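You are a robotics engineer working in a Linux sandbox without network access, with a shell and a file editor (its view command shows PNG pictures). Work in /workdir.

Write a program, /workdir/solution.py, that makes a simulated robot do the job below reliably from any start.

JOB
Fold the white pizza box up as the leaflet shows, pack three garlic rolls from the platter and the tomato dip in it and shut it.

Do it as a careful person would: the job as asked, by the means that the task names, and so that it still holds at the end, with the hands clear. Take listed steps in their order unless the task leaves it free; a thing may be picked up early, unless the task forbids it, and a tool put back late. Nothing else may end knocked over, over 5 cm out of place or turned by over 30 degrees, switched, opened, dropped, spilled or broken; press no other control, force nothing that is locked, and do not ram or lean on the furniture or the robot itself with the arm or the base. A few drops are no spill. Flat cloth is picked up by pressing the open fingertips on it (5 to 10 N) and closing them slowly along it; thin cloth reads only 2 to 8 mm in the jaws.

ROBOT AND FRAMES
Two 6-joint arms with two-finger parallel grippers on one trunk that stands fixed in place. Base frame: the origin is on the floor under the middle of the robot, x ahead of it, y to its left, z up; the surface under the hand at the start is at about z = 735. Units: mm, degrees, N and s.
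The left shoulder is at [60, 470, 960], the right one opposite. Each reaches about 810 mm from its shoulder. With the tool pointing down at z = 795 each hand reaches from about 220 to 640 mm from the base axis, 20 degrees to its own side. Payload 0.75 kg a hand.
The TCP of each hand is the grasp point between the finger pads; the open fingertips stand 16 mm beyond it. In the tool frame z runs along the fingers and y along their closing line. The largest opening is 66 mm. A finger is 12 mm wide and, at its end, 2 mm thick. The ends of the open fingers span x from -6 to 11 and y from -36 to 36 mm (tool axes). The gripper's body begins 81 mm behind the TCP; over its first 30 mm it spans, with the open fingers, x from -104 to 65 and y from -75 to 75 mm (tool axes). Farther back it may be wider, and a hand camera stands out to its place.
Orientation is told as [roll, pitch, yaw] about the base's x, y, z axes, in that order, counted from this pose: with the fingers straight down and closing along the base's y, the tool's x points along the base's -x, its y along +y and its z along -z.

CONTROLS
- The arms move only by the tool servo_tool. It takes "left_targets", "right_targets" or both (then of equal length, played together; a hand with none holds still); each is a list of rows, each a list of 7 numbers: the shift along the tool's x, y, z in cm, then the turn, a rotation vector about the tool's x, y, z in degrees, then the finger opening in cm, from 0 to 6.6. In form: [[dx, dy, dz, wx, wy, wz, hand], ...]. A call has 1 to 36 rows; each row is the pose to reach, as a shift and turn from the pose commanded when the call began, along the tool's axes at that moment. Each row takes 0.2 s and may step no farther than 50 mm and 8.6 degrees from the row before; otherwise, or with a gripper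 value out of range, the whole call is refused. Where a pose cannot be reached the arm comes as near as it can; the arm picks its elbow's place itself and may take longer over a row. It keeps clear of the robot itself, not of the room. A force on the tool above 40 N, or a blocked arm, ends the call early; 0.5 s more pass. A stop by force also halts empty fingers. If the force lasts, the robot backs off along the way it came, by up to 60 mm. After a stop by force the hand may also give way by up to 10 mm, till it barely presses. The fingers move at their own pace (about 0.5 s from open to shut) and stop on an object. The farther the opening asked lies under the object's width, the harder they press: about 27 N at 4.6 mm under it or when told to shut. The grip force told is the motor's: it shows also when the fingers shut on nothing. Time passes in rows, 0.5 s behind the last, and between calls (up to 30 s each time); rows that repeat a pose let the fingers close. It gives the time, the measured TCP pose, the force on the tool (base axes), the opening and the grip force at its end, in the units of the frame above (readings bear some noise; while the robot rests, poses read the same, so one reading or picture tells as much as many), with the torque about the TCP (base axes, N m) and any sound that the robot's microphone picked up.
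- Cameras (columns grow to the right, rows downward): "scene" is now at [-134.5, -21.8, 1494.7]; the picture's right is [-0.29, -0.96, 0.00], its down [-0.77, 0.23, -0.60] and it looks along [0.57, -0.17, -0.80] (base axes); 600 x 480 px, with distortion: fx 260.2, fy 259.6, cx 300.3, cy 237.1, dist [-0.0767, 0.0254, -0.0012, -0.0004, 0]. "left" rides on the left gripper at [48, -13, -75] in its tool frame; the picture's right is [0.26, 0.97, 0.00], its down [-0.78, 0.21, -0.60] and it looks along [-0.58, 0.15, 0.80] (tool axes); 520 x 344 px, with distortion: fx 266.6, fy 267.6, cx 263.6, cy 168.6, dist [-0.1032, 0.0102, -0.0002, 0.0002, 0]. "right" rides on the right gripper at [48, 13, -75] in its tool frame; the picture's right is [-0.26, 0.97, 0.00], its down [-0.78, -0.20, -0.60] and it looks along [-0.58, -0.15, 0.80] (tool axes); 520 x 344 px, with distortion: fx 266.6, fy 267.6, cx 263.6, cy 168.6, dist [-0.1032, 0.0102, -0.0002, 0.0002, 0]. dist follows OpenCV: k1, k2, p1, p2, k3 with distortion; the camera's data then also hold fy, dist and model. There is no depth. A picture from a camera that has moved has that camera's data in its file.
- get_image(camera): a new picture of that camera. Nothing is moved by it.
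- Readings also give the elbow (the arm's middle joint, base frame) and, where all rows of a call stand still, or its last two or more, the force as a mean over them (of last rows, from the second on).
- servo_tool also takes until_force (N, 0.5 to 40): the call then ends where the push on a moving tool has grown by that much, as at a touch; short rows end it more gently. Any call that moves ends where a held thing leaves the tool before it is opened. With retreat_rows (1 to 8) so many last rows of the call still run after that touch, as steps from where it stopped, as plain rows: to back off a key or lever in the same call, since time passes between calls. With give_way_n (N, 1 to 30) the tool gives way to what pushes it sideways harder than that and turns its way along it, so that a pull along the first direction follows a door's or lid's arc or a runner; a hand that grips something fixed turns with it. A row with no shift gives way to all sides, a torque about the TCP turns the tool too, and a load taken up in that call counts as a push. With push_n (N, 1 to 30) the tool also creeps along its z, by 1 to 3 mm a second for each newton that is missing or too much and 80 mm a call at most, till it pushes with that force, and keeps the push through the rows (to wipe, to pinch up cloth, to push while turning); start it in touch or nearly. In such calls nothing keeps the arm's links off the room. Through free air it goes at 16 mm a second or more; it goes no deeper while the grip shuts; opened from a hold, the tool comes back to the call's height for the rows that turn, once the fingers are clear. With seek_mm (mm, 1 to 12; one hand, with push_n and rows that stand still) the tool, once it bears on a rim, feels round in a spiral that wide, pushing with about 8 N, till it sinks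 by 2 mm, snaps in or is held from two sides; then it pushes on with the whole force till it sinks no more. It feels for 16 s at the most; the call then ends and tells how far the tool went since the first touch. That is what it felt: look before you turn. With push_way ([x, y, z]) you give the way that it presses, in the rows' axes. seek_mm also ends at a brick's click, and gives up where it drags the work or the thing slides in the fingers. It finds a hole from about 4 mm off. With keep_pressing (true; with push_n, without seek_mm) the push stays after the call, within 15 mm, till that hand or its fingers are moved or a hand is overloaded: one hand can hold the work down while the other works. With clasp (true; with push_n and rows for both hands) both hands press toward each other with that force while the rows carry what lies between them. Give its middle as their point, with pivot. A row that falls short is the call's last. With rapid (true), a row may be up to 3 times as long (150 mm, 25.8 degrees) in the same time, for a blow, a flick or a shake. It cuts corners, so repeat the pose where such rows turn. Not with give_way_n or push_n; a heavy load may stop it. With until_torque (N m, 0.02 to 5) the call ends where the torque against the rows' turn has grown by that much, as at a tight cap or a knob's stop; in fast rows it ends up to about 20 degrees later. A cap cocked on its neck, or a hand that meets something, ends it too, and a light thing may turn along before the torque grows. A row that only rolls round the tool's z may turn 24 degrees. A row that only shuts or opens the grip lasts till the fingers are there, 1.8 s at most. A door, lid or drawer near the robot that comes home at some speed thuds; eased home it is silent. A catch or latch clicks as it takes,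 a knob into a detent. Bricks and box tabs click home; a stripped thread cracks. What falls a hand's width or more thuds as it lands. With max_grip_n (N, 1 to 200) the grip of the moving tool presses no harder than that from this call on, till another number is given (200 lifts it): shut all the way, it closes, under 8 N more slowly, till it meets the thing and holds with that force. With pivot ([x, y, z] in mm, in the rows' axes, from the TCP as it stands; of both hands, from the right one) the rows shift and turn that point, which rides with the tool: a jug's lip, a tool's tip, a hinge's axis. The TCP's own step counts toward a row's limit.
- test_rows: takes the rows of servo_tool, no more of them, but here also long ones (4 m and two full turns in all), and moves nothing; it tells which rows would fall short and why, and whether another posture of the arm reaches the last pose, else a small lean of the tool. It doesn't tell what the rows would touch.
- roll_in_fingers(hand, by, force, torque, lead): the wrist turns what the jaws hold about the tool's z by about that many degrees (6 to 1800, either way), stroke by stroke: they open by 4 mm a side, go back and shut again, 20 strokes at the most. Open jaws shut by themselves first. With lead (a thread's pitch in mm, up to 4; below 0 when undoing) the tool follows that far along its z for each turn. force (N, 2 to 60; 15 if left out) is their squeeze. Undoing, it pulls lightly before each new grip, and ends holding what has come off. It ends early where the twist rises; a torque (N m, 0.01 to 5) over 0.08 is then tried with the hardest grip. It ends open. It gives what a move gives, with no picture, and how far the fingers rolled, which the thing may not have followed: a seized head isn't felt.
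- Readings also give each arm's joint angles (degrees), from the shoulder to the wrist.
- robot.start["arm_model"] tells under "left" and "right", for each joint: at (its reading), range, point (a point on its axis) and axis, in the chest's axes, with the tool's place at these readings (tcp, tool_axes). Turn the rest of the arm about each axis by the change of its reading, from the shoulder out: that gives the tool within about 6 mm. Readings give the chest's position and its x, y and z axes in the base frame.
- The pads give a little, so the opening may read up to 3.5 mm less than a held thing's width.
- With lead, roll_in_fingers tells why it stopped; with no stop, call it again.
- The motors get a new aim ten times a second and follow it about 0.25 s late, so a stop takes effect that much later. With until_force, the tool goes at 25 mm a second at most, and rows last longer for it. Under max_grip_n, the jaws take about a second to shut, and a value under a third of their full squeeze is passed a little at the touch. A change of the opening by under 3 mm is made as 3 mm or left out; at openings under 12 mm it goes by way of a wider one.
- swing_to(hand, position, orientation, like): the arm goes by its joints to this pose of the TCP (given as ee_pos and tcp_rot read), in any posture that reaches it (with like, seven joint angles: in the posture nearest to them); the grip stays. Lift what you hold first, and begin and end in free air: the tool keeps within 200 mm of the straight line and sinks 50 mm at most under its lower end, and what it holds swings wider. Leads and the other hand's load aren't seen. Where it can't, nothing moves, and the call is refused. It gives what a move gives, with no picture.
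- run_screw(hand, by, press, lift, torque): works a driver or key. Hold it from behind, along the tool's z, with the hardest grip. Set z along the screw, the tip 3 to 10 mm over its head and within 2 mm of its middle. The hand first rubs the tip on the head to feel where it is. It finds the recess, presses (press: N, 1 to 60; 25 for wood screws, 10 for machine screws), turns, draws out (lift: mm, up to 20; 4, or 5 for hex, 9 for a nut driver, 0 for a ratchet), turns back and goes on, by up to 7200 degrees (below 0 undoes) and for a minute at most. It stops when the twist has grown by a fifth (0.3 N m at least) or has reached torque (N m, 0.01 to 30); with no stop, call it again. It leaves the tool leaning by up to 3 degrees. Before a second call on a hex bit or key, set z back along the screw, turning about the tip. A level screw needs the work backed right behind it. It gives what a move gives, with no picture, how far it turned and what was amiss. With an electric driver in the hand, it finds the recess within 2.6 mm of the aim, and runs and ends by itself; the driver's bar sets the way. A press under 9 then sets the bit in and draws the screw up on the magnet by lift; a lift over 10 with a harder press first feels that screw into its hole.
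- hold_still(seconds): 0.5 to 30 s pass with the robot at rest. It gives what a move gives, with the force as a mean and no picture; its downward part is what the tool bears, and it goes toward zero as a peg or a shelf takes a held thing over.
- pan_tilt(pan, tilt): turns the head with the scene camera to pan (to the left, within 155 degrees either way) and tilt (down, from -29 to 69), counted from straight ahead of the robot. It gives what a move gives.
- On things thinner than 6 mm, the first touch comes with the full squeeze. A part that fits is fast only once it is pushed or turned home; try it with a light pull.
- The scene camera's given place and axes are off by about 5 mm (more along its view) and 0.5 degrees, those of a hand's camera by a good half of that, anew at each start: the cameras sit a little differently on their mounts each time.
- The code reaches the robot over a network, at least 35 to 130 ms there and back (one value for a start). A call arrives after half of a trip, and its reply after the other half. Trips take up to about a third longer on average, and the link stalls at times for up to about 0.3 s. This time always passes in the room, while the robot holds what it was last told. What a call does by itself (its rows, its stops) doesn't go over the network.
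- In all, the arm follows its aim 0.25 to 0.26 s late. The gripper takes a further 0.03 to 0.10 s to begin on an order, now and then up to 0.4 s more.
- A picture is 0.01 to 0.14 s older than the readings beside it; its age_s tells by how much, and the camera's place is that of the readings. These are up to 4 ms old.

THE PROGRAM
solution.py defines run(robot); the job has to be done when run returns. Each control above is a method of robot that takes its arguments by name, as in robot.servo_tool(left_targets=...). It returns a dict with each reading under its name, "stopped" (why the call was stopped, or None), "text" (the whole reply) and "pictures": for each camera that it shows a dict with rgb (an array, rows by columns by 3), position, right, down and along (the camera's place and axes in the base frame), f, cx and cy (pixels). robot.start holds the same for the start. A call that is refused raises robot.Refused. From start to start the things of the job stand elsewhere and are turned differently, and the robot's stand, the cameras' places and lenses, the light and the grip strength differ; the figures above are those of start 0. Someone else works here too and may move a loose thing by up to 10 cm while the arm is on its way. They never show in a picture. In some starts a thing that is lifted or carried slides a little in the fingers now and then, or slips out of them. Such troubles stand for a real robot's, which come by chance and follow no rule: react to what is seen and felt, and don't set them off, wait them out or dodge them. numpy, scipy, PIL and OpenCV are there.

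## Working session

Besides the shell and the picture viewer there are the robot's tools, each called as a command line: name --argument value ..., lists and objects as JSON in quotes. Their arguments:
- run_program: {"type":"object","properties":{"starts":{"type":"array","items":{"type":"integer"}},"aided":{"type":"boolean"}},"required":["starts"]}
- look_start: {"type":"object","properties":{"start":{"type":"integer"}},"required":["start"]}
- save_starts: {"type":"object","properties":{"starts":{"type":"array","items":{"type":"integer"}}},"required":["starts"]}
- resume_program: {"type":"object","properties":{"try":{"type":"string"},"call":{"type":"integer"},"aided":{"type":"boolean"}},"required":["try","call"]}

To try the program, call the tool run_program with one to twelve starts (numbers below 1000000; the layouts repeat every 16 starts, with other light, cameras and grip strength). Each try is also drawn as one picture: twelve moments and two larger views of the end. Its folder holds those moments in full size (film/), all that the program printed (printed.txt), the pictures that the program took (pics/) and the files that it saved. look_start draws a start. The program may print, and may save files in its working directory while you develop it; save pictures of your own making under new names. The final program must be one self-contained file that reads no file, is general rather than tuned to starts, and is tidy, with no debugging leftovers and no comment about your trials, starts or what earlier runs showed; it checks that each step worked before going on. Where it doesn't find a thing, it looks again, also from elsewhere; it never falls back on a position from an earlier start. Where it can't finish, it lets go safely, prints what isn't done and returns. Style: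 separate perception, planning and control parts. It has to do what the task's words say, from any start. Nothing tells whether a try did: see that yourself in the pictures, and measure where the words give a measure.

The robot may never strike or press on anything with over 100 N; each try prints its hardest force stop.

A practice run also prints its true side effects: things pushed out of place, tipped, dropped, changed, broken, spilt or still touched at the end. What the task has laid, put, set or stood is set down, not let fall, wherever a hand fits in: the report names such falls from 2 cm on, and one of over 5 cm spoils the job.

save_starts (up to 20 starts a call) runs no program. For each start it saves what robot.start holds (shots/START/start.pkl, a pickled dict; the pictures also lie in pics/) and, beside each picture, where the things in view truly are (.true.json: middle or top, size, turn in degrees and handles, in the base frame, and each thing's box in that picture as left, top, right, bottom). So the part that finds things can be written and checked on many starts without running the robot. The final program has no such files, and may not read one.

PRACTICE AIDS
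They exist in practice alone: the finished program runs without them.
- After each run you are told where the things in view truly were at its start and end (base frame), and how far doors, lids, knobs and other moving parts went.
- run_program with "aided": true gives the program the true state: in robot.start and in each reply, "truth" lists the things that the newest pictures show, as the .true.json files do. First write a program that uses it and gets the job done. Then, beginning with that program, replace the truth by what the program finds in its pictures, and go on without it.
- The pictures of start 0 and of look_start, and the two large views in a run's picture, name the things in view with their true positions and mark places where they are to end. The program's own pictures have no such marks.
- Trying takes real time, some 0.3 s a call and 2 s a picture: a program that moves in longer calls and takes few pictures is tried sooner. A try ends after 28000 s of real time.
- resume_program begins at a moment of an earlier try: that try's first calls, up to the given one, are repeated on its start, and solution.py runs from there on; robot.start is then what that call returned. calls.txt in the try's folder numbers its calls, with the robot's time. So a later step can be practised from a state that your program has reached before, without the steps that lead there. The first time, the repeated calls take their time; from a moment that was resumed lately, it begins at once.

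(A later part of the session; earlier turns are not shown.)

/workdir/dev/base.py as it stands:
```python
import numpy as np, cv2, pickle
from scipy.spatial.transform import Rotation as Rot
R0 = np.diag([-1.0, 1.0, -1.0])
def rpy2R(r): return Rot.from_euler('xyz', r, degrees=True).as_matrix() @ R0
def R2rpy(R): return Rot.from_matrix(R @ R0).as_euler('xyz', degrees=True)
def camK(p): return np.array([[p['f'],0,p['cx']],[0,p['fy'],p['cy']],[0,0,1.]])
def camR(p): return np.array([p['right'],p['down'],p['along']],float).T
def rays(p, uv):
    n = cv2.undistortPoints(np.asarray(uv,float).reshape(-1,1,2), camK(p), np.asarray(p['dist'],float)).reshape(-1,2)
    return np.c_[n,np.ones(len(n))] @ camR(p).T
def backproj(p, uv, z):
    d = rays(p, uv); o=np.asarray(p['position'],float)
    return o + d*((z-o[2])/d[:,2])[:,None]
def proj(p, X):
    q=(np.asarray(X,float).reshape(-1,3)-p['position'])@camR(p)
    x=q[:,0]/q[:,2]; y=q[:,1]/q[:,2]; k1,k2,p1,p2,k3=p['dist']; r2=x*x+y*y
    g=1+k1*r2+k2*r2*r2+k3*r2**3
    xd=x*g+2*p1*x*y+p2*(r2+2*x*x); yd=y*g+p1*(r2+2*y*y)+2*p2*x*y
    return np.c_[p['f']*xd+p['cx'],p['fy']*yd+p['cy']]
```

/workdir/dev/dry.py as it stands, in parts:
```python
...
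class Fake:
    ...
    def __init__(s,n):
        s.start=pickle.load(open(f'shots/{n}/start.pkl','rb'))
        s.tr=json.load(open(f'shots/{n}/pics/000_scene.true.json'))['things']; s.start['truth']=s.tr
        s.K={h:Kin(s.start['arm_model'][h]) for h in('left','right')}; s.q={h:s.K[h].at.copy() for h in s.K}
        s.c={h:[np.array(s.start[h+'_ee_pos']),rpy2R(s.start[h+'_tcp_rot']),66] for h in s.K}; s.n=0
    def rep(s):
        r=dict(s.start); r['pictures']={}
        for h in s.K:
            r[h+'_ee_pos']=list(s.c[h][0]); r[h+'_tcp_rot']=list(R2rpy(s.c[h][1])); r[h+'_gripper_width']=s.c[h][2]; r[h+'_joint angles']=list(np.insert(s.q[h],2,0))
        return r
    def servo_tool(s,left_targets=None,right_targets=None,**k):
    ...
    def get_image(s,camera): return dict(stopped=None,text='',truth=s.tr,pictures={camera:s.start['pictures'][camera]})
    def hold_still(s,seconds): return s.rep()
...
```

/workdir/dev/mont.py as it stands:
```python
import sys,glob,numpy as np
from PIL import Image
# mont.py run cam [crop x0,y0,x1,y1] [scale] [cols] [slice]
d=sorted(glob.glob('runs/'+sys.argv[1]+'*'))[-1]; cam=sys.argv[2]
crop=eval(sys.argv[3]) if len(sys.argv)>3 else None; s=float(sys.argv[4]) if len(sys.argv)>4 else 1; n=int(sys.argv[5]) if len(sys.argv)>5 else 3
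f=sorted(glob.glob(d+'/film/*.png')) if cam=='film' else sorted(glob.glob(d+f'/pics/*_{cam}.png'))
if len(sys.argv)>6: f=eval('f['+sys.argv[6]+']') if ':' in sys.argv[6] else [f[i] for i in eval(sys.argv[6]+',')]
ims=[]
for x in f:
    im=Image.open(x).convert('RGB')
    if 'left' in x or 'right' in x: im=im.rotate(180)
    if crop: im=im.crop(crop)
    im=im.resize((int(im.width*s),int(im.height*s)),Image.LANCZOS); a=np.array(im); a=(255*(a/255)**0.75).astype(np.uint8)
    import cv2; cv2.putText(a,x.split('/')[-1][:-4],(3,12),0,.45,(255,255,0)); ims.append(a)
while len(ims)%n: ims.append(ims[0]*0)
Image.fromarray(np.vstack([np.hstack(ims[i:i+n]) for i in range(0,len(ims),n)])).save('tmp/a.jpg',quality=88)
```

run_program --starts '[3]' --aided true

```text
start 3: the program ran to its end; ended at 91 s after 37 calls; force stops 0; side effects: none; picture: runs/017_start3/film.png
truly, at the start (base frame, mm): white pizza box middle [389.0, 80.0, 736.0], turned -159.0 degrees; garlic roll middle [288.0, -295.0, 760.0], turned 174.0 degrees; white pizza box inside top [390.0, 78.0, 738.0], turned -159.0 degrees; garlic roll middle [447.0, -312.0, 760.0], turned -106.0 degrees; garlic roll middle [368.0, -303.0, 760.0], turned -146.0 degrees; tomato dip middle [527.0, -320.0, 760.0], turned -96.0 degrees; white pizza box right back ear middle [326.0, -59.0, 736.0], turned to 0.0 degrees (shut 90.0, open 0.0); white pizza box right side middle [288.0, 41.0, 736.0], turned to -0.0 degrees (shut 90.0, open 0.0); white pizza box back wall middle [428.0, -22.0, 736.0], turned to -0.0 degrees (shut 90.0, open 0.0); white pizza box right lid wing middle [374.0, -156.0, 736.0], turned to 0.0 degrees (shut 90.0, open 0.0); white pizza box right front ear middle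 [250.0, 142.0, 736.0], turned to -0.0 degrees (shut 90.0, open 0.0); white pizza box lid middle [464.0, -118.0, 736.0], turned to 0.0 degrees (shut 90.0, open 0.0); white pizza box front wall middle [351.0, 181.0, 736.0], turned to -0.0 degrees (shut 90.0, open 0.0); white pizza box wall top middle [341.0, 209.0, 736.0], turned to -0.0 degrees (shut 90.0, open 0.0); white pizza box left back ear middle [528.0, 17.0, 736.0], turned to 0.0 degrees (shut 90.0, open 0.0); white pizza box left side middle [491.0, 118.0, 736.0], turned to -0.0 degrees (shut 90.0, open 0.0)
truly, at the end (base frame, mm): white pizza box middle [390.0, 77.0, 737.0], turned -161.0 degrees; garlic roll middle [288.0, -296.0, 760.0], turned 174.0 degrees; white pizza box inside top [391.0, 75.0, 738.0], turned -161.0 degrees; garlic roll middle [447.0, -314.0, 760.0], turned -106.0 degrees; garlic roll middle [368.0, -305.0, 760.0], turned -146.0 degrees; tomato dip middle [527.0, -323.0, 760.0], turned -96.0 degrees; white pizza box left side middle [488.0, 110.0, 752.0], turned to 36.5 degrees (shut 90.0, open 0.0); white pizza box left front ear middle [453.0, 212.0, 752.0], turned to 0.0 degrees (shut 90.0, open 0.0); white pizza box left back ear middle [522.0, 8.0, 752.0], turned to 0.0 degrees (shut 90.0, open 0.0); white pizza box front wall middle [355.0, 179.0, 737.0], turned to 0.0 degrees (shut 90.0, open 0.0); white pizza box wall top middle [346.0, 208.0, 737.0], turned to 0.0 degrees (shut 90.0, open 0.0); white pizza box back wall middle [425.0, -26.0, 737.0], turned to 0.0 degrees (shut 90.0, open 0.0); white pizza box inner wall middle [337.0, 236.0, 737.0], turned to -0.0 degrees (shut 90.0, open 0.0); white pizza box right side middle [287.0, 42.0, 737.0], turned to 0.0 degrees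 (shut 90.0, open 0.0); white pizza box right front ear middle [253.0, 144.0, 737.0], turned to 0.0 degrees (shut 90.0, open 0.0); white pizza box left lid wing middle [551.0, -95.0, 737.0], turned to 0.0 degrees (shut 90.0, open 0.0)
truly, parts that move: white pizza box right back ear turns from 90 (shut) to 0 (open) degrees: 0 at the start, 0 to 0.1 on the way, 0.1 at the end; white pizza box right side turns from 90 (shut) to 0 (open) degrees: -0 at the start, -0 to -0 on the way, 0 at the end; white pizza box back wall turns from 90 (shut) to 0 (open) degrees: -0 at the start, -0 to -0 on the way, 0 at the end; white pizza box right lid wing turns from 90 (shut) to 0 (open) degrees: 0 at the start, 0 to 0 on the way, 0 at the end; white pizza box right front ear turns from 90 (shut) to 0 (open) degrees: -0 at the start, -0 to -0 on the way, 0 at the end; white pizza box lid turns from 90 (shut) to 0 (open) degrees: 0 at the start, 0 to 0 on the way, 0 at the end; white pizza box front wall turns from 90 (shut) to 0 (open) degrees: -0 at the start, -0 to 0.1 on the way, 0 at the end; white pizza box wall top turns from 90 (shut) to 0 (open) degrees: -0 at the start, -0 to -0 on the way, 0 at the end
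start | c=[389, 80, 736] psi=21.0
down in [73.4  9.1  5. ] ro 0.0 F [-11.  17.  27.] 64.3 0.1 c=[389, 80, 737] psi=21.0
shut in [74.1  9.9  5.2] ro -0.0 F [-4.  8. 23.] 57.8 8.2 c=[395, 79, 736] psi=20.0
r3 in [74.2  9.8  5.4] ro -3.0 F [-1.  5. 24.] 57.5 7.7 c=[395, 79, 736] psi=20.0 Sf=3.9
shut in [74.1  9.6  5.4] ro -4.0 F [ 1.  4. 25.] 57.5 12.8 c=[395, 79, 736] psi=20.0 Sf=4.0
r in [72.4  9.7  5.6] ro -12.0 F [ 2.  3. 24.] 57.0 12.4 c=[396, 79, 736] psi=20.0 Sf=13.1
r in [71.8 10.8  5.7] ro -20.0 F [ 5.  2. 25.] 56.4 12.4 c=[396, 78, 736] psi=20.0 Sf=22.4
r in [76.6  9.2  5.3] ro -28.0 F [ 8.  1. 20.] 44.2 0.0 c=[394, 78, 736] psi=20.0 Sf=9.1
r in [75.8  9.6  3.8] ro -38.0 F [ 2.  7. 27.] 44.0 0.1 c=[394, 78, 737] psi=20.0 Sf=9.1
r in [75.6 11.4  3.1] ro -49.0 F [ 3.  6. 26.] 43.4 0.1 c=[394, 77, 737] psi=20.0 Sf=9.1
open in [74.8 10.9  3.1] ro -50.0 F [ 5.  8. 31.] 62.0 0.1 c=[394, 77, 737] psi=20.0 Sf=9.1
back in [78.4  8.3  5.5] ro -1.0 F [ 2.  3. 16.] 65.5 0.0 c=[381, 76, 736] psi=19.0 Sf=9.1
shut in [79.1  8.2  5.4] ro -0.0 F [-2.  5. 17.] 51.7 9.9 c=[381, 76, 737] psi=19.0 Sf=9.1
r in [77.9  9.   5.2] ro -23.0 F [-2.  5. 20.] 50.5 9.6 c=[381, 75, 736] psi=19.0 Sf=32.3
r in [76.1  9.2  3.8] ro -43.0 F [-3.  6. 21.] 49.6 9.5 c=[383, 74, 736] psi=19.0 Sf=53.3
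open in [74.9 10.7  3.7] ro -44.0 F [-2.  5. 19.] 63.8 0.1 c=[384, 74, 737] psi=18.0 Sf=22.4
back in [80.4  8.8  5.6] ro -1.0 F [ 2.  1. 15.] 65.2 0.1 c=[383, 74, 737] psi=18.0 Sf=21.0
shut in [79.9  9.1  5.1] ro -0.0 F [-1.  0. 18.] 46.5 9.9 c=[384, 74, 737] psi=18.0 Sf=20.8
r in [78.   9.   5.1] ro -22.0 F [-4.  4. 21.] 45.6 9.5 c=[384, 74, 736] psi=18.0 Sf=44.0
r in [75.8 10.   3.9] ro -43.0 F [-5.  5. 19.] 44.8 10.0 c=[387, 73, 736] psi=18.0 Sf=65.9
open in [75.5  9.6  3.8] ro -44.0 F [-1.  2. 18.] 64.1 0.1 c=[387, 73, 736] psi=18.0 Sf=30.7
back in [79.2  9.5  5.5] ro -1.0 F [ 0.  1. 15.] 65.7 0.1 c=[387, 73, 736] psi=18.0 Sf=29.8
shut in [80.3  6.9  5.1] ro 0.0 F [-2. -1. 18.] 42.8 9.5 c=[388, 74, 736] psi=18.0 Sf=28.8
r in [77.7  8.2  5.3] ro -22.0 F [-5.  3. 21.] 41.9 9.9 c=[389, 73, 736] psi=18.0 Sf=52.6
r in [75.6  9.1  4.2] ro -43.0 F [-4.  1. 18.] 40.0 9.8 c=[394, 72, 736] psi=18.0 Sf=75.6
open in [75.   8.6  3.9] ro -44.0 F [-4.  1. 19.] 64.4 0.0 c=[394, 72, 736] psi=18.0 Sf=36.5
back in [78.5  7.1  5.8] ro -1.0 F [ 0. -1. 14.] 65.8 0.0 c=[394, 73, 736] psi=18.0 Sf=36.5
 | c=[390, 77, 737] psi=19.0 Sf=36.5
```

```bash
cd /workdir
cat > dev/lib.py <<'E'
import numpy as np, pickle, cv2
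from scipy.spatial.transform import Rotation as Rot
np.set_printoptions(precision=1,suppress=True,linewidth=200)
R0=np.diag([-1.0,1.0,-1.0]); UP=np.array([0,0,1.]); HANDS=('left','right')
def rpy2R(r): return Rot.from_euler('xyz',r,degrees=True).as_matrix()@R0
def R2rpy(R): return Rot.from_matrix(R@R0).as_euler('xyz',degrees=True)
def rotv(v): return Rot.from_rotvec(np.radians(v)).as_matrix()
def logR(R): return np.degrees(Rot.from_matrix(R).as_rotvec())
def V(*a): return np.array(a,float)
def unit(v): v=np.array(v,float); return v/np.linalg.norm(v)
def Rz(a): return rotv([0,0,a])
def cs(a): return np.cos(np.radians(a)),np.sin(np.radians(a))
def tool(yaw,pitch=0,roll=0): return Rz(yaw)@rotv([roll,0,0])@rotv([0,-pitch,0])@R0
def lean(yaw,lx,ly): return rotv([ly,-lx,0])@Rz(yaw)@R0
SHORT={'right side':'Sn','left side':'Sf','right front ear':'Efn','left front ear':'Eff','right back ear':'Ebn','left back ear':'Ebf','front wall':'F','wall top':'T','inner wall':'I','back wall':'B','lid':'L','right lid wing':'Wn','left lid wing':'Wf','lid flap':'P'}
def truth_state(r):
    st={}
    for t in r.get('truth',[]):
        n=t['name']
        if n=='white pizza box': st['c']=t['centre']; st['psi']=(t['yaw']+360)%360-180; st['tilt']=t['tilt']
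        elif n[16:] in SHORT: st[SHORT[n[16:]]]=t['now']
    return st
def fmt(st,only=None): return ' '.join(f'{k}={v:.0f}' if not isinstance(v,list) else '%d,%d,%d'%(v[0],v[1],v[2]-736) for k,v in st.items() if k in('c','psi','tilt') and v or abs(v)>0.9 and (only is None or k in only))
class Exp:
    """poses are given in the box frame, for a fingertip f (-1, 0, 1)"""
    def __init__(s,robot):
        s.r=robot; s.last=robot.start; s.log=[]; s.st={}; s.only=None
        s.cmd={h:[*s.meas(h),s.last[h+'_gripper_width']] for h in HANDS}
        s.fix={h:np.eye(3) for h in HANDS}; s.dz={h:2.5 for h in HANDS}
    def meas(s,h): return np.array(s.last[h+'_ee_pos'],float),rpy2R(s.last[h+'_tcp_rot'])
    def width(s,h): return s.last[h+'_gripper_width']
    def keep(s,tag,r):
        s.log.append((tag,{h:list(s.cmd[h]) for h in HANDS},r))
        if 'left_ee_pos' in r: s.last=r
        for l in r['text'].split('\n'):
            if 'out of reach' in l: print('   !!',tag,l[:5],l[55:130])
        if r.get('stopped'):
            print('   STOP',tag,r['stopped'][:90])
            if 'measured one' in r['stopped']:
                for h in HANDS:
                    if h+' hand' in r['stopped']: s.cmd[h][:2]=s.meas(h)
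        if r.get('sound'): print('   SOUND',tag,r['sound'])
        s.st.update(truth_state(r)); return r
    def frame(s): s.B=(Rz(s.st['psi']),V(*s.st['c'][:2],735))
    def look(s,tag='',cam='scene'):
        s.keep('pic',s.r.get_image(camera=cam)); s.frame(); print(tag,'|',fmt(s.st))
    def sync(s,h): s.cmd[h][0]=s.meas(h)[0]
    def W(s,h,p,R,g,f=0,gg=None):
        Rw=s.fix[h]@s.B[0]@R
        return (s.B[0]@V(*p)+s.B[1]+UP*s.dz[h]-Rw@V(2,f*(g if gg is None else gg)/2,16),Rw,g)
    def tip(s,h,f=0):
        p,R=s.meas(h); B=(Rz(s.st['psi']),V(*s.st['c'][:2],735))
        return B[0].T@(p+R@V(2,f*s.width(h)/2,16)-B[1]-UP*s.dz[h])
    def interp(s,h,way,step,astep):
        p0,Ra,g0=s.cmd[h]; out=[]
        for p,R,g in way:
            p=p0 if p is None else V(*p); R=Ra if R is None else R; g=g0 if g is None else g
            rv=logR(Ra.T@R); n=max(1,int(np.ceil(max(np.linalg.norm(p-p0)/step,np.linalg.norm(rv)/astep)-1e-6)))
            out+=[(p0+(p-p0)*i/n,Ra@rotv(rv*i/n),g) for i in range(1,n+1)]; p0,Ra,g0=p,R,g
        return out
    def go(s,step=25,astep=6,hold=0,tag='go',down=None,left=None,right=None,**opts):
        paths={h:s.interp(h,w,step,astep) for h,w in (('left',left),('right',right)) if w}
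        n=max(map(len,paths.values()))+hold
        for p in paths.values(): p+=[p[-1]]*(n-len(p))
        for i in range(0,n,36):
            kw=dict(opts)
            for h,path in paths.items():
                p0,Rc,_=s.cmd[h]
                kw[h+'_targets']=[[float(x) for x in(*(Rc.T@(p-p0)/10),*logR(Rc.T@R),g/10)] for p,R,g in path[i:i+36]]
                if down: kw.update(push_n=down,push_way=[float(x) for x in -Rc.T@UP])
            r=s.r.servo_tool(**kw)
            for h,path in paths.items(): s.cmd[h]=list(path[i:i+36][-1])
            s.keep(tag,r)
            if r['stopped']: break
        return r
    def run(s,h,way,**k): return s.go(**{h:way},**k)
    def mv(s,h,pts,R,g,f=0,**k):
        Rs=R if isinstance(R,list) else [R]*len(pts)
        return s.run(h,[s.W(h,p,Q,g,f) for p,Q in zip(pts,Rs)],**k)
    def hover(s,h,p,R,g,f=0,via=40):
        s.mv(h,[V(*p)+UP*via],R,g,f); s.sync(h); s.mv(h,[p],R,g,f,step=15); s.sync(h); s.mv(h,[p],R,g,f)
    def rise(s,h,dz=60,g=None):
        s.run(h,[(s.cmd[h][0]+UP*dz,None,g)]); s.sync(h)
    def grip(s,h,g,N,hold=4): return s.run(h,[(None,None,g)],hold=hold,max_grip_n=N)
    def say(s,tag,h,f=0):
        B=s.B[0].T; r=s.last
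        print(tag,s.tip(h,f).round().astype(int),'F',(B@r[h+'_force']).round().astype(int),'T',(B@r[h+'_wrist_torque']).round(2).tolist(),'g',r[h+'_gripper_width'],r[h+'_grip_force'],fmt(s.st,s.only))
    def save(s): pickle.dump(s.log,open('out.pkl','wb'))
def ratchet(c,h,hinge,u,Rb,L=53.5,passes=(28,43),P=25):
    """hinge point and outward direction u in the box frame; Rb: upright tool closing along u"""
    f=int(np.sign(Rb[:,1]@u)); inward=-c.B[0]@u; axis=c.B[0]@np.cross(u,UP); p=hinge+u*(L+4)
    c.hover(h,p+UP*15,Rb,66,f); c.mv(h,[p],Rb,66,f,step=5)
    def roll(da,drag,P,astep):
        p0,Ra,g0=c.cmd[h]; off=Ra@V(2,-f*c.width(h)/2,16); n=int(abs(da)/5)+1
        c.run(h,[(p0+off+inward*drag*t-rotv(axis*da*t)@off,rotv(axis*da*t)@Ra,g0) for t in np.arange(1,n+1)/n],down=P,astep=astep,step=4)
    c.run(h,[(None,None,66)],hold=5,down=P); c.say('down',h,-f)
    for i,a in enumerate(passes):
        if i==0:
            c.grip(h,20,7); roll(3,10,P,1.5); c.grip(h,20,15); roll(a-3,24,P,1.5); back=-30
        else: c.grip(h,0,12); roll(a,5,20,3); back=-5
        c.say('roll',h,-f)
        p0,Ra,_=c.cmd[h]; c.run(h,[(p0+Ra@V(0,f*(66-c.width(h))*.4,0),None,66)],hold=2)
        if i<len(passes)-1: roll(-a,back,12,5); c.say('back',h,-f)
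    c.rise(h,70); c.frame()
E
cat > dev/e6.py <<'E'
def turn_wall(c,h,hinge,u,Rb,hold=0,top=48):
    f=int(np.sign(Rb[:,1]@u)); a=np.cross(u,UP); R=lambda r: rotv(a*r)@Rb
    c.mv(h,[hinge+u*70+UP*70],R(-45),40,f); c.hover(h,hinge+u*62+UP*8,R(-45),40,f,via=20)
    c.mv(h,[hinge+u*34+UP*4],R(-45),40,f,step=6); c.say('under',h,f)
    def pose(r,d,g=0):
        k,s=cs(90+r); return c.W(h,hinge+UP*1.5+(u*k+UP*s)*d,R(r),g)
    p=pose(-45,32); p0=c.cmd[h][0]
    c.run(h,[(p0+(p[0]-p0)*t,p[1],40*(1-t)) for t in(.2,.4,.6,.8,1)],hold=3,max_grip_n=200); c.say('grasp',h)
    for r0,r1 in((-45,-20),(-20,5)): c.run(h,[pose(r,32) for r in np.linspace(r0,r1,6)[1:]]); c.say(r1,h)
    c.run(h,[pose(5,32,14)],hold=2); c.say('loose',h)
    c.run(h,[pose(5,10,14)],step=6); c.run(h,[pose(5,10)],hold=3); c.say('deep',h)
    for r0,r1 in((5,30),(30,top)): c.run(h,[pose(r,10) for r in np.linspace(r0,r1,6)[1:]]); c.say(r1,h)
    if hold: c.keep('hold',c.r.hold_still(seconds=hold)); c.say('held',h)
    c.run(h,[pose(r,10) for r in np.linspace(top,-10,10)[1:]]); c.say('back',h)
    c.run(h,[pose(-10,10,40)],hold=2); c.rise(h,80); c.look()
def run(robot):
    c=Exp(robot); h='left'; c.only=('Sf','Sn')
    c.go(left=[(c.meas('left')[0]+[0,200,20],None,None)]); c.look('start')
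    Rb=tool(-90,0,-3)
    ratchet(c,h,V(81.5,0,0),V(1,0,0),Rb)
    turn_wall(c,h,V(81.5,0,0),V(1,0,0),tool(-90))
    ratchet(c,h,V(-81.5,0,0),V(-1,0,0),Rb)
    turn_wall(c,h,V(-81.5,0,0),V(-1,0,0),tool(-90),hold=25,top=42)
    c.save()
E
cat > mk.sh <<'E'
s=$1; shift; cat dev/lib.py $(for x in "$@"; do echo dev/$x.py; done) > solution.py; python3 dev/dry.py $s
E
sh mk.sh 5 e6
```

```text
dry ok 63 calls  !! call 48 left ik err 8 q [ 81.3  70.   24.5 -36.2 112.4  33.6]
  !! call 49 left ik err 18 q [ 80.7  70.   30.8 -35.  106.2  37.5]
  !! call 50 left ik err 38 q [ 80.7  70.   30.4 -34.7 104.8  38.5]
  !! call 51 left ik err 38 q [ 80.7  70.   30.4 -34.7 104.8  38.5]
  !! call 52 left ik err 25 q [ 78.6  67.9  43.6 -34.9  97.7  41. ]
```

```bash
cd /workdir && python3 - <<'E'
import sys,pickle; sys.path.insert(0,'dev')
from lib import *; from kin import Kin
s=pickle.load(open('shots/5/start.pkl','rb'))
for h in HANDS:
    m=s['arm_model'][h]; print(h,m['range']); 
print(np.array(m['point']),np.array(m['axis']),m['at'],m['tcp'])
K=Kin(s['arm_model']['left'])
q=K.at.copy()
for q1 in (-60,-30,0,30,50,60,70):
  o=[]
  for q2 in (0,20,40,60,90,120,150):
    q[:]=0;q[1]=q1;q[2]=q2; p,R,P,A=K.fk(q,True); o.append('(%d,%d)'%(P[4][0]-60,P[4][2]))
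  print(q1,*o)
import json
for n in range(16):
    d=json.load(open(f'shots/{n}/pics/000_scene.true.json'))['things']
    b=[t for t in d if t['name']=='white pizza box'][0]
    print(n,b['centre'][:2],round((b['yaw']+360)%360-180),[ (t['name'][:6],t.get('centre',[0,0])[:2]) for t in d if 'white' not in t['name']])
E
```

```text
left [[-175.0, 175.0], [-104.0, 70.0], [0.0, 0.0], [2.0, 178.0], [-175.0, 175.0], [-105.0, 126.0], [-175.0, 175.0]]
right [[-175.0, 175.0], [-104.0, 70.0], [0.0, 0.0], [2.0, 178.0], [-175.0, 175.0], [-105.0, 126.0], [-175.0, 175.0]]
[[  60.  -470.   -48. ]
 [  60.  -470.     0. ]
 [  60.  -470.     0. ]
 [ 102.3 -442.8  301.7]
 [ 263.5 -338.9  245. ]
 [ 344.1 -287.   216.6]
 [ 342.5 -287.9  111.9]] [[ 0.   0.   1. ]
 [-0.5  0.8  0. ]
 [ 0.   0.   0. ]
 [-0.5  0.8  0. ]
 [ 0.8  0.5 -0.3]
 [-0.5  0.8  0. ]
 [-0.  -0.  -1. ]] [32.79, -1.76, 0.0, 108.24, 0.04, 74.57, 32.54] [341.0, -288.8, 16.9]
-60 (-489,1311) (-422,1391) (-332,1443) (-230,1461) (-80,1421) (29,1311) (69,1161)
-30 (-248,1509) (-150,1545) (-46,1545) (51,1509) (161,1399) (201,1249) (161,1099)
0 (59,1560) (162,1541) (252,1489) (319,1409) (359,1259) (319,1109) (209,1000)
30 (351,1449) (431,1382) (483,1292) (501,1190) (461,1040) (351,930) (201,890)
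50 (497,1300) (550,1209) (568,1107) (549,1004) (460,877) (320,811) (165,825)
60 (549,1208) (585,1110) (585,1006) (549,908) (439,798) (289,758) (139,798)
70 (584,1109) (602,1006) (584,904) (532,813) (404,724) (250,711) (109,776)
0 [453.0, 157.0] 1 [('garlic', [451.0, -365.0]), ('garlic', [519.0, -407.0]), ('garlic', [384.0, -322.0]), ('tomato', [587.0, -450.0]), ('platte', [485.0, -386.0])]
1 [381.0, 103.0] 41 [('garlic', [332.0, -466.0]), ('garlic', [354.0, -389.0]), ('garlic', [377.0, -312.0]), ('tomato', [400.0, -236.0]), ('platte', [366.0, -351.0])]
2 [396.0, 226.0] 27 [('garlic', [433.0, -252.0]), ('garlic', [362.0, -215.0]), ('garlic', [503.0, -290.0]), ('tomato', [574.0, -328.0]), ('platte', [468.0, -271.0])]
3 [389.0, 80.0] 21 [('garlic', [288.0, -295.0]), ('garlic', [447.0, -312.0]), ('garlic', [368.0, -303.0]), ('tomato', [527.0, -320.0])]
4 [407.0, 173.0] 2 [('garlic', [378.0, -264.0]), ('garlic', [452.0, -295.0]), ('garlic', [305.0, -233.0]), ('tomato', [525.0, -326.0]), ('platte', [415.0, -280.0])]
5 [343.0, 92.0] 48 [('garlic', [454.0, -260.0]), ('garlic', [534.0, -252.0]), ('garlic', [614.0, -244.0]), ('tomato', [375.0, -268.0]), ('platte', [494.0, -256.0])]
6 [467.0, 313.0] -1 [('garlic', [483.0, -247.0]), ('garlic', [563.0, -243.0]), ('garlic', [643.0, -238.0]), ('tomato', [403.0, -251.0]), ('platte', [523.0, -245.0])]
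7 [381.0, 132.0] 33 [('garlic', [330.0, -322.0]), ('garlic', [476.0, -259.0]), ('garlic', [403.0, -290.0]), ('tomato', [550.0, -227.0])]
8 [354.0, 118.0] 28 [('garlic', [572.0, -283.0]), ('garlic', [493.0, -300.0]), ('garlic', [415.0, -317.0]), ('tomato', [337.0, -335.0]), ('platte', [454.0, -309.0])]
9 [423.0, 272.0] 11 [('garlic', [513.0, -250.0]), ('garlic', [434.0, -237.0]), ('garlic', [592.0, -263.0]), ('tomato', [671.0, -275.0])]
10 [342.0, 153.0] 32 [('garlic', [376.0, -377.0]), ('garlic', [430.0, -437.0]), ('garlic', [323.0, -317.0]), ('tomato', [270.0, -258.0]), ('platte', [350.0, -347.0])]
11 [448.0, 200.0] 1 [('garlic', [572.0, -366.0]), ('garlic', [649.0, -346.0]), ('garlic', [494.0, -385.0]), ('tomato', [727.0, -327.0]), ('platte', [610.0, -356.0])]
12 [378.0, 162.0] 15 [('garlic', [408.0, -287.0]), ('garlic', [475.0, -244.0]), ('garlic', [340.0, -329.0]), ('tomato', [272.0, -372.0]), ('platte', [374.0, -308.0])]
13 [411.0, 253.0] 31 [('garlic', [561.0, -308.0]), ('garlic', [660.0, -182.0]), ('garlic', [611.0, -245.0]), ('tomato', [512.0, -371.0])]
14 [452.0, 166.0] 12 [('garlic', [445.0, -219.0]), ('garlic', [412.0, -291.0]), ('garlic', [378.0, -364.0]), ('tomato', [345.0, -436.0]), ('platte', [395.0, -327.0])]
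15 [356.0, 196.0] 22 [('garlic', [658.0, -260.0]), ('garlic', [498.0, -263.0]), ('garlic', [578.0, -262.0]), ('tomato', [418.0, -265.0]), ('platte', [538.0, -262.0])]
```

```bash
cd /workdir && for s in 1 2 7 10 13; do echo $s; sh mk.sh $s e6 2>&1 | cut -c1-90| tail -4; done
```

```text
1
dry ok 63 calls
2
  !! call 19 left ik err 50 q [ 11.3  70.   27.7  28.3 112.6 -49.1]
  !! call 20 left ik err 50 q [ 11.3  70.   27.7  28.3 112.6 -49.1]
  !! call 21 left ik err 33 q [ 13.1  67.4  44.5  27.9 103.8 -52.1]
dry ok 63 calls
7
  !! call 19 left ik err 7 q [ 18.4  70.   36.9  34.4 102.  -40.4]
  !! call 20 left ik err 7 q [ 18.4  70.   36.9  34.4 102.  -40.4]
dry ok 63 calls
10
dry ok 63 calls
13
  !! call 19 left ik err 44 q [  7.1  70.   29.   28.  112.1 -49.7]
  !! call 20 left ik err 44 q [  7.1  70.   29.   28.  112.1 -49.7]
  !! call 21 left ik err 27 q [  8.8  66.9  45.6  27.7 103.4 -52.6]
dry ok 63 calls
```

```bash
cd /workdir && sh mk.sh 10 e6
```

```text
dry ok 63 calls
```

run_program --starts '[10]' --aided true

```text
start 10: the program ran to its end; ended at 151 s after 67 calls; force stops 2, the hardest at 54 N; side effects: none; picture: runs/018_start10/film.png
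truly, at the start (base frame, mm): white pizza box middle [342.0, 153.0, 736.0], turned -148.0 degrees; garlic roll middle [376.0, -377.0, 760.0], turned -8.0 degrees; white pizza box inside top [343.0, 152.0, 738.0], turned -148.0 degrees; garlic roll middle [430.0, -437.0, 760.0], turned -48.0 degrees; garlic roll middle [323.0, -317.0, 760.0], turned 32.0 degrees; tomato dip middle [270.0, -258.0, 760.0], turned 42.0 degrees; white pizza box right back ear middle [307.0, 5.0, 736.0], turned to 0.0 degrees (shut 90.0, open 0.0); white pizza box right lid wing middle [372.0, -81.0, 736.0], turned to 0.0 degrees (shut 90.0, open 0.0); white pizza box right side middle [250.0, 96.0, 736.0], turned to -0.0 degrees (shut 90.0, open 0.0); white pizza box back wall middle [399.0, 61.0, 736.0], turned to -0.0 degrees (shut 90.0, open 0.0); platter middle [350.0, -347.0, 741.0], turned 42.0 degrees; white pizza box lid middle [453.0, -27.0, 736.0], turned to 0.0 degrees (shut 90.0, open 0.0); white pizza box lid flap middle [504.0, -111.0, 736.0], turned to 0.0 degrees (shut 90.0, open 0.0); white pizza box right front ear middle [194.0, 188.0, 736.0], turned to -0.0 degrees (shut 90.0, open 0.0); white pizza box left back ear middle [490.0, 118.0, 736.0], turned to 0.0 degrees (shut 90.0, open 0.0); white pizza box left lid wing middle [538.0, 21.0, 736.0], turned to 0.0 degrees (shut 90.0, open 0.0)
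truly, at the end (base frame, mm): white pizza box middle [339.0, 133.0, 737.0], turned -148.0 degrees; garlic roll middle [376.0, -377.0, 760.0], turned -8.0 degrees; white pizza box inside top [340.0, 131.0, 738.0], turned -148.0 degrees; garlic roll middle [430.0, -437.0, 760.0], turned -48.0 degrees; garlic roll middle [323.0, -317.0, 760.0], turned 32.0 degrees; tomato dip middle [270.0, -258.0, 760.0], turned 42.0 degrees; white pizza box right side middle [248.0, 76.0, 737.0], turned to -0.0 degrees (shut 90.0, open 0.0); white pizza box right back ear middle [304.0, -15.0, 737.0], turned to 0.1 degrees (shut 90.0, open 0.0); white pizza box right front ear middle [191.0, 167.0, 737.0], turned to 0.3 degrees (shut 90.0, open 0.0); white pizza box back wall middle [397.0, 41.0, 737.0], turned to -0.0 degrees (shut 90.0, open 0.0); white pizza box front wall middle [282.0, 225.0, 737.0], turned to 0.1 degrees (shut 90.0, open 0.0); white pizza box wall top middle [267.0, 250.0, 737.0], turned to -0.0 degrees (shut 90.0, open 0.0); white pizza box left side middle [429.0, 189.0, 748.0], turned to 25.5 degrees (shut 90.0, open 0.0); white pizza box inner wall middle [251.0, 275.0, 737.0], turned to -0.0 degrees (shut 90.0, open 0.0); white pizza box left back ear middle [486.0, 97.0, 748.0], turned to 0.0 degrees (shut 90.0, open 0.0); white pizza box left front ear middle [372.0, 280.0, 748.0], turned to -0.0 degrees (shut 90.0, open 0.0)
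truly, parts that move: white pizza box right back ear turns from 90 (shut) to 0 (open) degrees: 0 at the start, 0 to 0.1 on the way, 0.1 at the end; white pizza box right lid wing turns from 90 (shut) to 0 (open) degrees: 0 at the start, 0 to 0.1 on the way, 0.1 at the end; white pizza box right side turns from 90 (shut) to 0 (open) degrees: -0 at the start, -0 to 0.1 on the way, -0 at the end; white pizza box back wall turns from 90 (shut) to 0 (open) degrees: -0 at the start, -0.1 to 1.7 on the way, -0 at the end; white pizza box lid turns from 90 (shut) to 0 (open) degrees: 0 at the start, 0 to 0 on the way, 0 at the end; white pizza box lid flap turns from 90 (shut) to 0 (open) degrees: 0 at the start, 0 to 0 on the way, 0 at the end; white pizza box right front ear turns from 90 (shut) to 0 (open) degrees: -0 at the start, -0 to 0.3 on the way, 0.3 at the end; white pizza box left back ear turns from 90 (shut) to 0 (open) degrees: 0 at the start, 0 to 0 on the way, 0 at the end
8   2  14] F [0 2 2] T [-0.02, -0.05, 0.01] g 0.0 16.4 319,115,2 psi=36 tilt=1 Sf=17
30 [126   2  13] F [0 0 3] T [-0.04, 0.0, -0.04] g 0.0 16.3 318,114,1 psi=36 Sf=17
48 [125   3  11] F [0 1 4] T [0.04, 0.01, -0.03] g 0.0 16.5 317,115,8 psi=36 tilt=5 Sf=16
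back [116   2  12] F [-2  3  2] T [-0.0, -0.04, 0.02] g 0.0 16.9 321,126,2 psi=33 tilt=1 Sf=16
 | 334,141,1 psi=32 Sf=25 Wf=1
   !! go left  n: row 3 (row 3: the arm would meet the robot's body; short by 5.0 mm and 0
   !! go left  n: row 1 (row 1: the arm would meet the robot's body; short by 0.0 mm and 0
down [-74   0   3] F [1 1 5] T [-0.01, 0.41, -0.21] g 66.0 0.0 334,141,1 psi=32 Sf=25
roll [-101   -7    6] F [-9  8 31] T [0.26, 0.02, 0.11] g 15.2 0.0 335,139,1 psi=31 Sf=25
   STOP go stopped in row 2 (left hand): the force on the tool passed its limit at 44 N (the readings
   !! go left  n: row 9 (row 9: the arm would meet the robot's body; short by 3.0 mm and 2
back [-101   -4    3] F [ 2  6 12] T [0.24, -0.43, 0.18] g 65.6 0.1 343,138,0 psi=31 Sf=25
   STOP go stopped in row 18 (left hand): the force on the tool passed its limit at 54 N (the reading
roll [-137   -8   14] F [ 0 -2  4] T [0.05, -0.52, -0.09] g 0.0 0.1 339,132,0 psi=32 Sf=26
   !! go left  n: row 14 (row 14: the arm would meet the robot's body; short by 1.0 mm and
   !! go left  n: row 1 (row 1: the arm would meet the robot's body; short by 7.0 mm and 0
   !! go left  n: row 1 (row 1: the arm would meet the robot's body; short by 13.0 mm and 
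   !! go left  n: row 1 (row 1: the arm would meet the robot's body; short by 22.0 mm and 
under [-139   -5   61] F [ 0 -1  2] T [0.05, 0.12, 0.09] g 39.6 0.2 339,133,1 psi=32 Sf=26
grasp [-118   -1   68] F [0 1 0] T [-0.03, 0.05, 0.02] g 0.0 17.7 339,133,1 psi=32 Sf=26
-20 [-105   -1   67] F [-1 -3  0] T [0.05, -0.05, -0.01] g 0.0 17.7 339,133,1 psi=32 Sf=26
5 [-93  -1  71] F [-1  3  0] T [0.03, -0.03, 0.02] g 0.0 17.7 339,133,1 psi=32 Sf=26
loose [-94  -1  70] F [-1  2  1] T [0.0, -0.04, -0.01] g 14.0 0.0 339,133,1 psi=32 Sf=26
deep [-98  -5  52] F [-1  0  1] T [0.02, -0.01, 0.03] g 0.0 18.2 339,133,1 psi=32 Sf=26
30 [-100   -1   48] F [-1  3  1] T [0.03, -0.06, 0.0] g 0.0 18.4 339,133,1 psi=32 Sf=26
42 [-100   -2   47] F [-1  2  1] T [0.02, -0.04, -0.02] g 0.0 18.2 339,133,1 psi=32 Sf=26
held [-99  -2  46] F [0 0 1] T [-0.03, 0.01, 0.0] g 0.0 18.2 339,133,1 psi=32 Sf=26
back [-104   -1   45] F [ 1 -4 -2] T [0.01, 0.02, -0.01] g 0.0 18.3 339,133,1 psi=32 Sf=26
 | 339,133,1 psi=32 Sf=26 Wf=1
```

```bash
cd /workdir && head -16 runs/018*/printed.txt; python3 dev/mont.py 018 film "None" 0.55 4 0:8; python3 -c "
from PIL import Image; print(Image.open('runs/018_start10/film/05_'+__import__('glob').glob('runs/018_start10/film/05_*')[0].split('05_')[1]).size)"
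```

```text
start | 342,153,0 psi=32
down [75 -3  2] F [-5 11 29] T [0.4, 1.02, -0.28] g 66.0 0.0 342,153,0 psi=32
roll [80  1  2] F [ 0  8 24] T [0.26, 0.13, 0.02] g 17.6 0.0 348,149,0 psi=31 Sf=4
back [75 -2  3] F [-7  4 16] T [0.11, 0.55, -0.05] g 66.0 0.0 349,150,0 psi=31 Sf=4
roll [92 -1  3] F [-4  7 24] T [0.36, 0.73, -0.25] g 50.0 11.1 355,149,0 psi=32 Sf=46
under [134   3   5] F [10 -4  6] T [0.14, -0.22, -0.04] g 39.6 0.1 353,151,1 psi=32 Sf=18
grasp [118   0  18] F [-1  1  0] T [-0.04, -0.0, 0.02] g 8.6 3.1 337,136,1 psi=34 Sf=22
-20 [108   1  29] F [ 1 -2  5] T [0.4, 0.41, -0.08] g 6.6 18.4 339,138,0 psi=34 Sf=50
5 [95  3 34] F [0 0 8] T [0.29, 0.37, 0.11] g 6.2 17.6 341,137,0 psi=33 Sf=76
loose [117   3  34] F [ 1 -2  0] T [0.03, 0.04, 0.02] g 14.2 0.0 324,123,1 psi=34 Sf=37
deep [128   2  14] F [0 2 2] T [-0.02, -0.05, 0.01] g 0.0 16.4 319,115,2 psi=36 tilt=1 Sf=17
30 [126   2  13] F [0 0 3] T [-0.04, 0.0, -0.04] g 0.0 16.3 318,114,1 psi=36 Sf=17
48 [125   3  11] F [0 1 4] T [0.04, 0.01, -0.03] g 0.0 16.5 317,115,8 psi=36 tilt=5 Sf=16
back [116   2  12] F [-2  3  2] T [-0.0, -0.04, 0.02] g 0.0 16.9 321,126,2 psi=33 tilt=1 Sf=16
 | 334,141,1 psi=32 Sf=25 Wf=1
   !! go left  n: row 3 (row 3: the arm would meet the robot's body; short by 5.0 mm and 0
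(640, 400)
```

View /workdir/tmp/a.jpg

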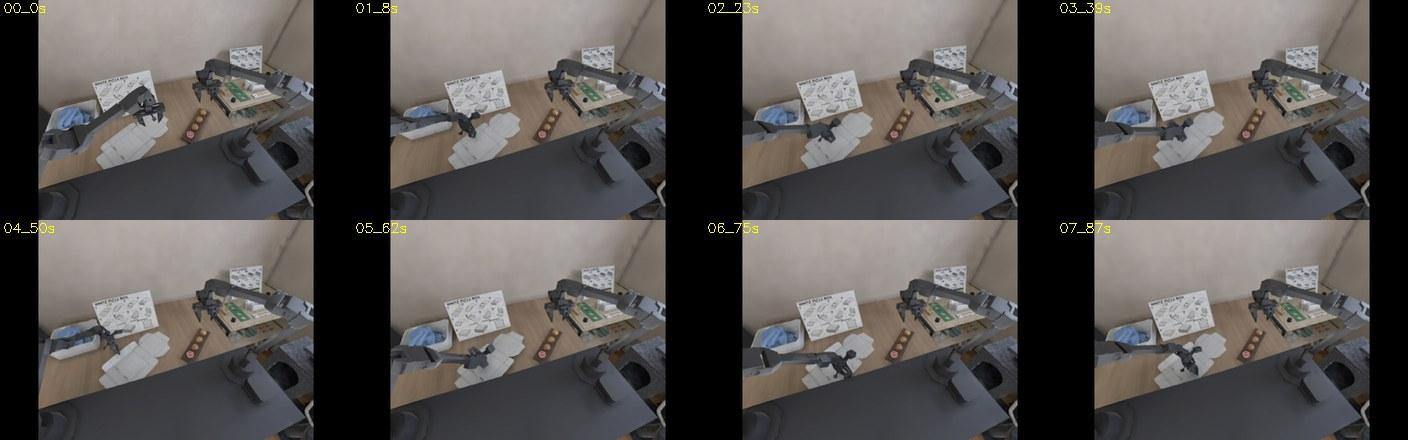

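```bash
cd /workdir
python3 - <<'E'
import sys,pickle,json; sys.path.insert(0,'dev')
from base import *
from PIL import Image
ims=[]
s=0.34
for n in range(16):
    p=pickle.load(open(f'shots/{n}/start.pkl','rb'))['pictures']['scene']
    xs=np.arange(900,100,-1/s); ys=np.arange(600,-600,-1/s); Y,X=np.meshgrid(ys,xs)
    uv=proj(p,np.c_[X.ravel(),Y.ravel(),np.full(X.size,736)]).astype(np.float32).reshape(*X.shape,2)
    im=cv2.remap(p['rgb'],uv[...,0],uv[...,1],cv2.INTER_CUBIC); im=(255*(im/255)**.7).astype(np.uint8)
    for x in (200,400,600,800):
        for y in (-400,-200,0,200,400): cv2.circle(im,(int((600-y)*s),int((900-x)*s)),1,(0,255,0) if y else (255,0,0),-1)
    cv2.putText(im,str(n),(3,14),0,.5,(255,255,0)); ims.append(im)
Image.fromarray(np.vstack([np.hstack(ims[i:i+4]) for i in range(0,16,4)])).save('tmp/a.jpg',quality=88)
E
```

```text
(no output)
```

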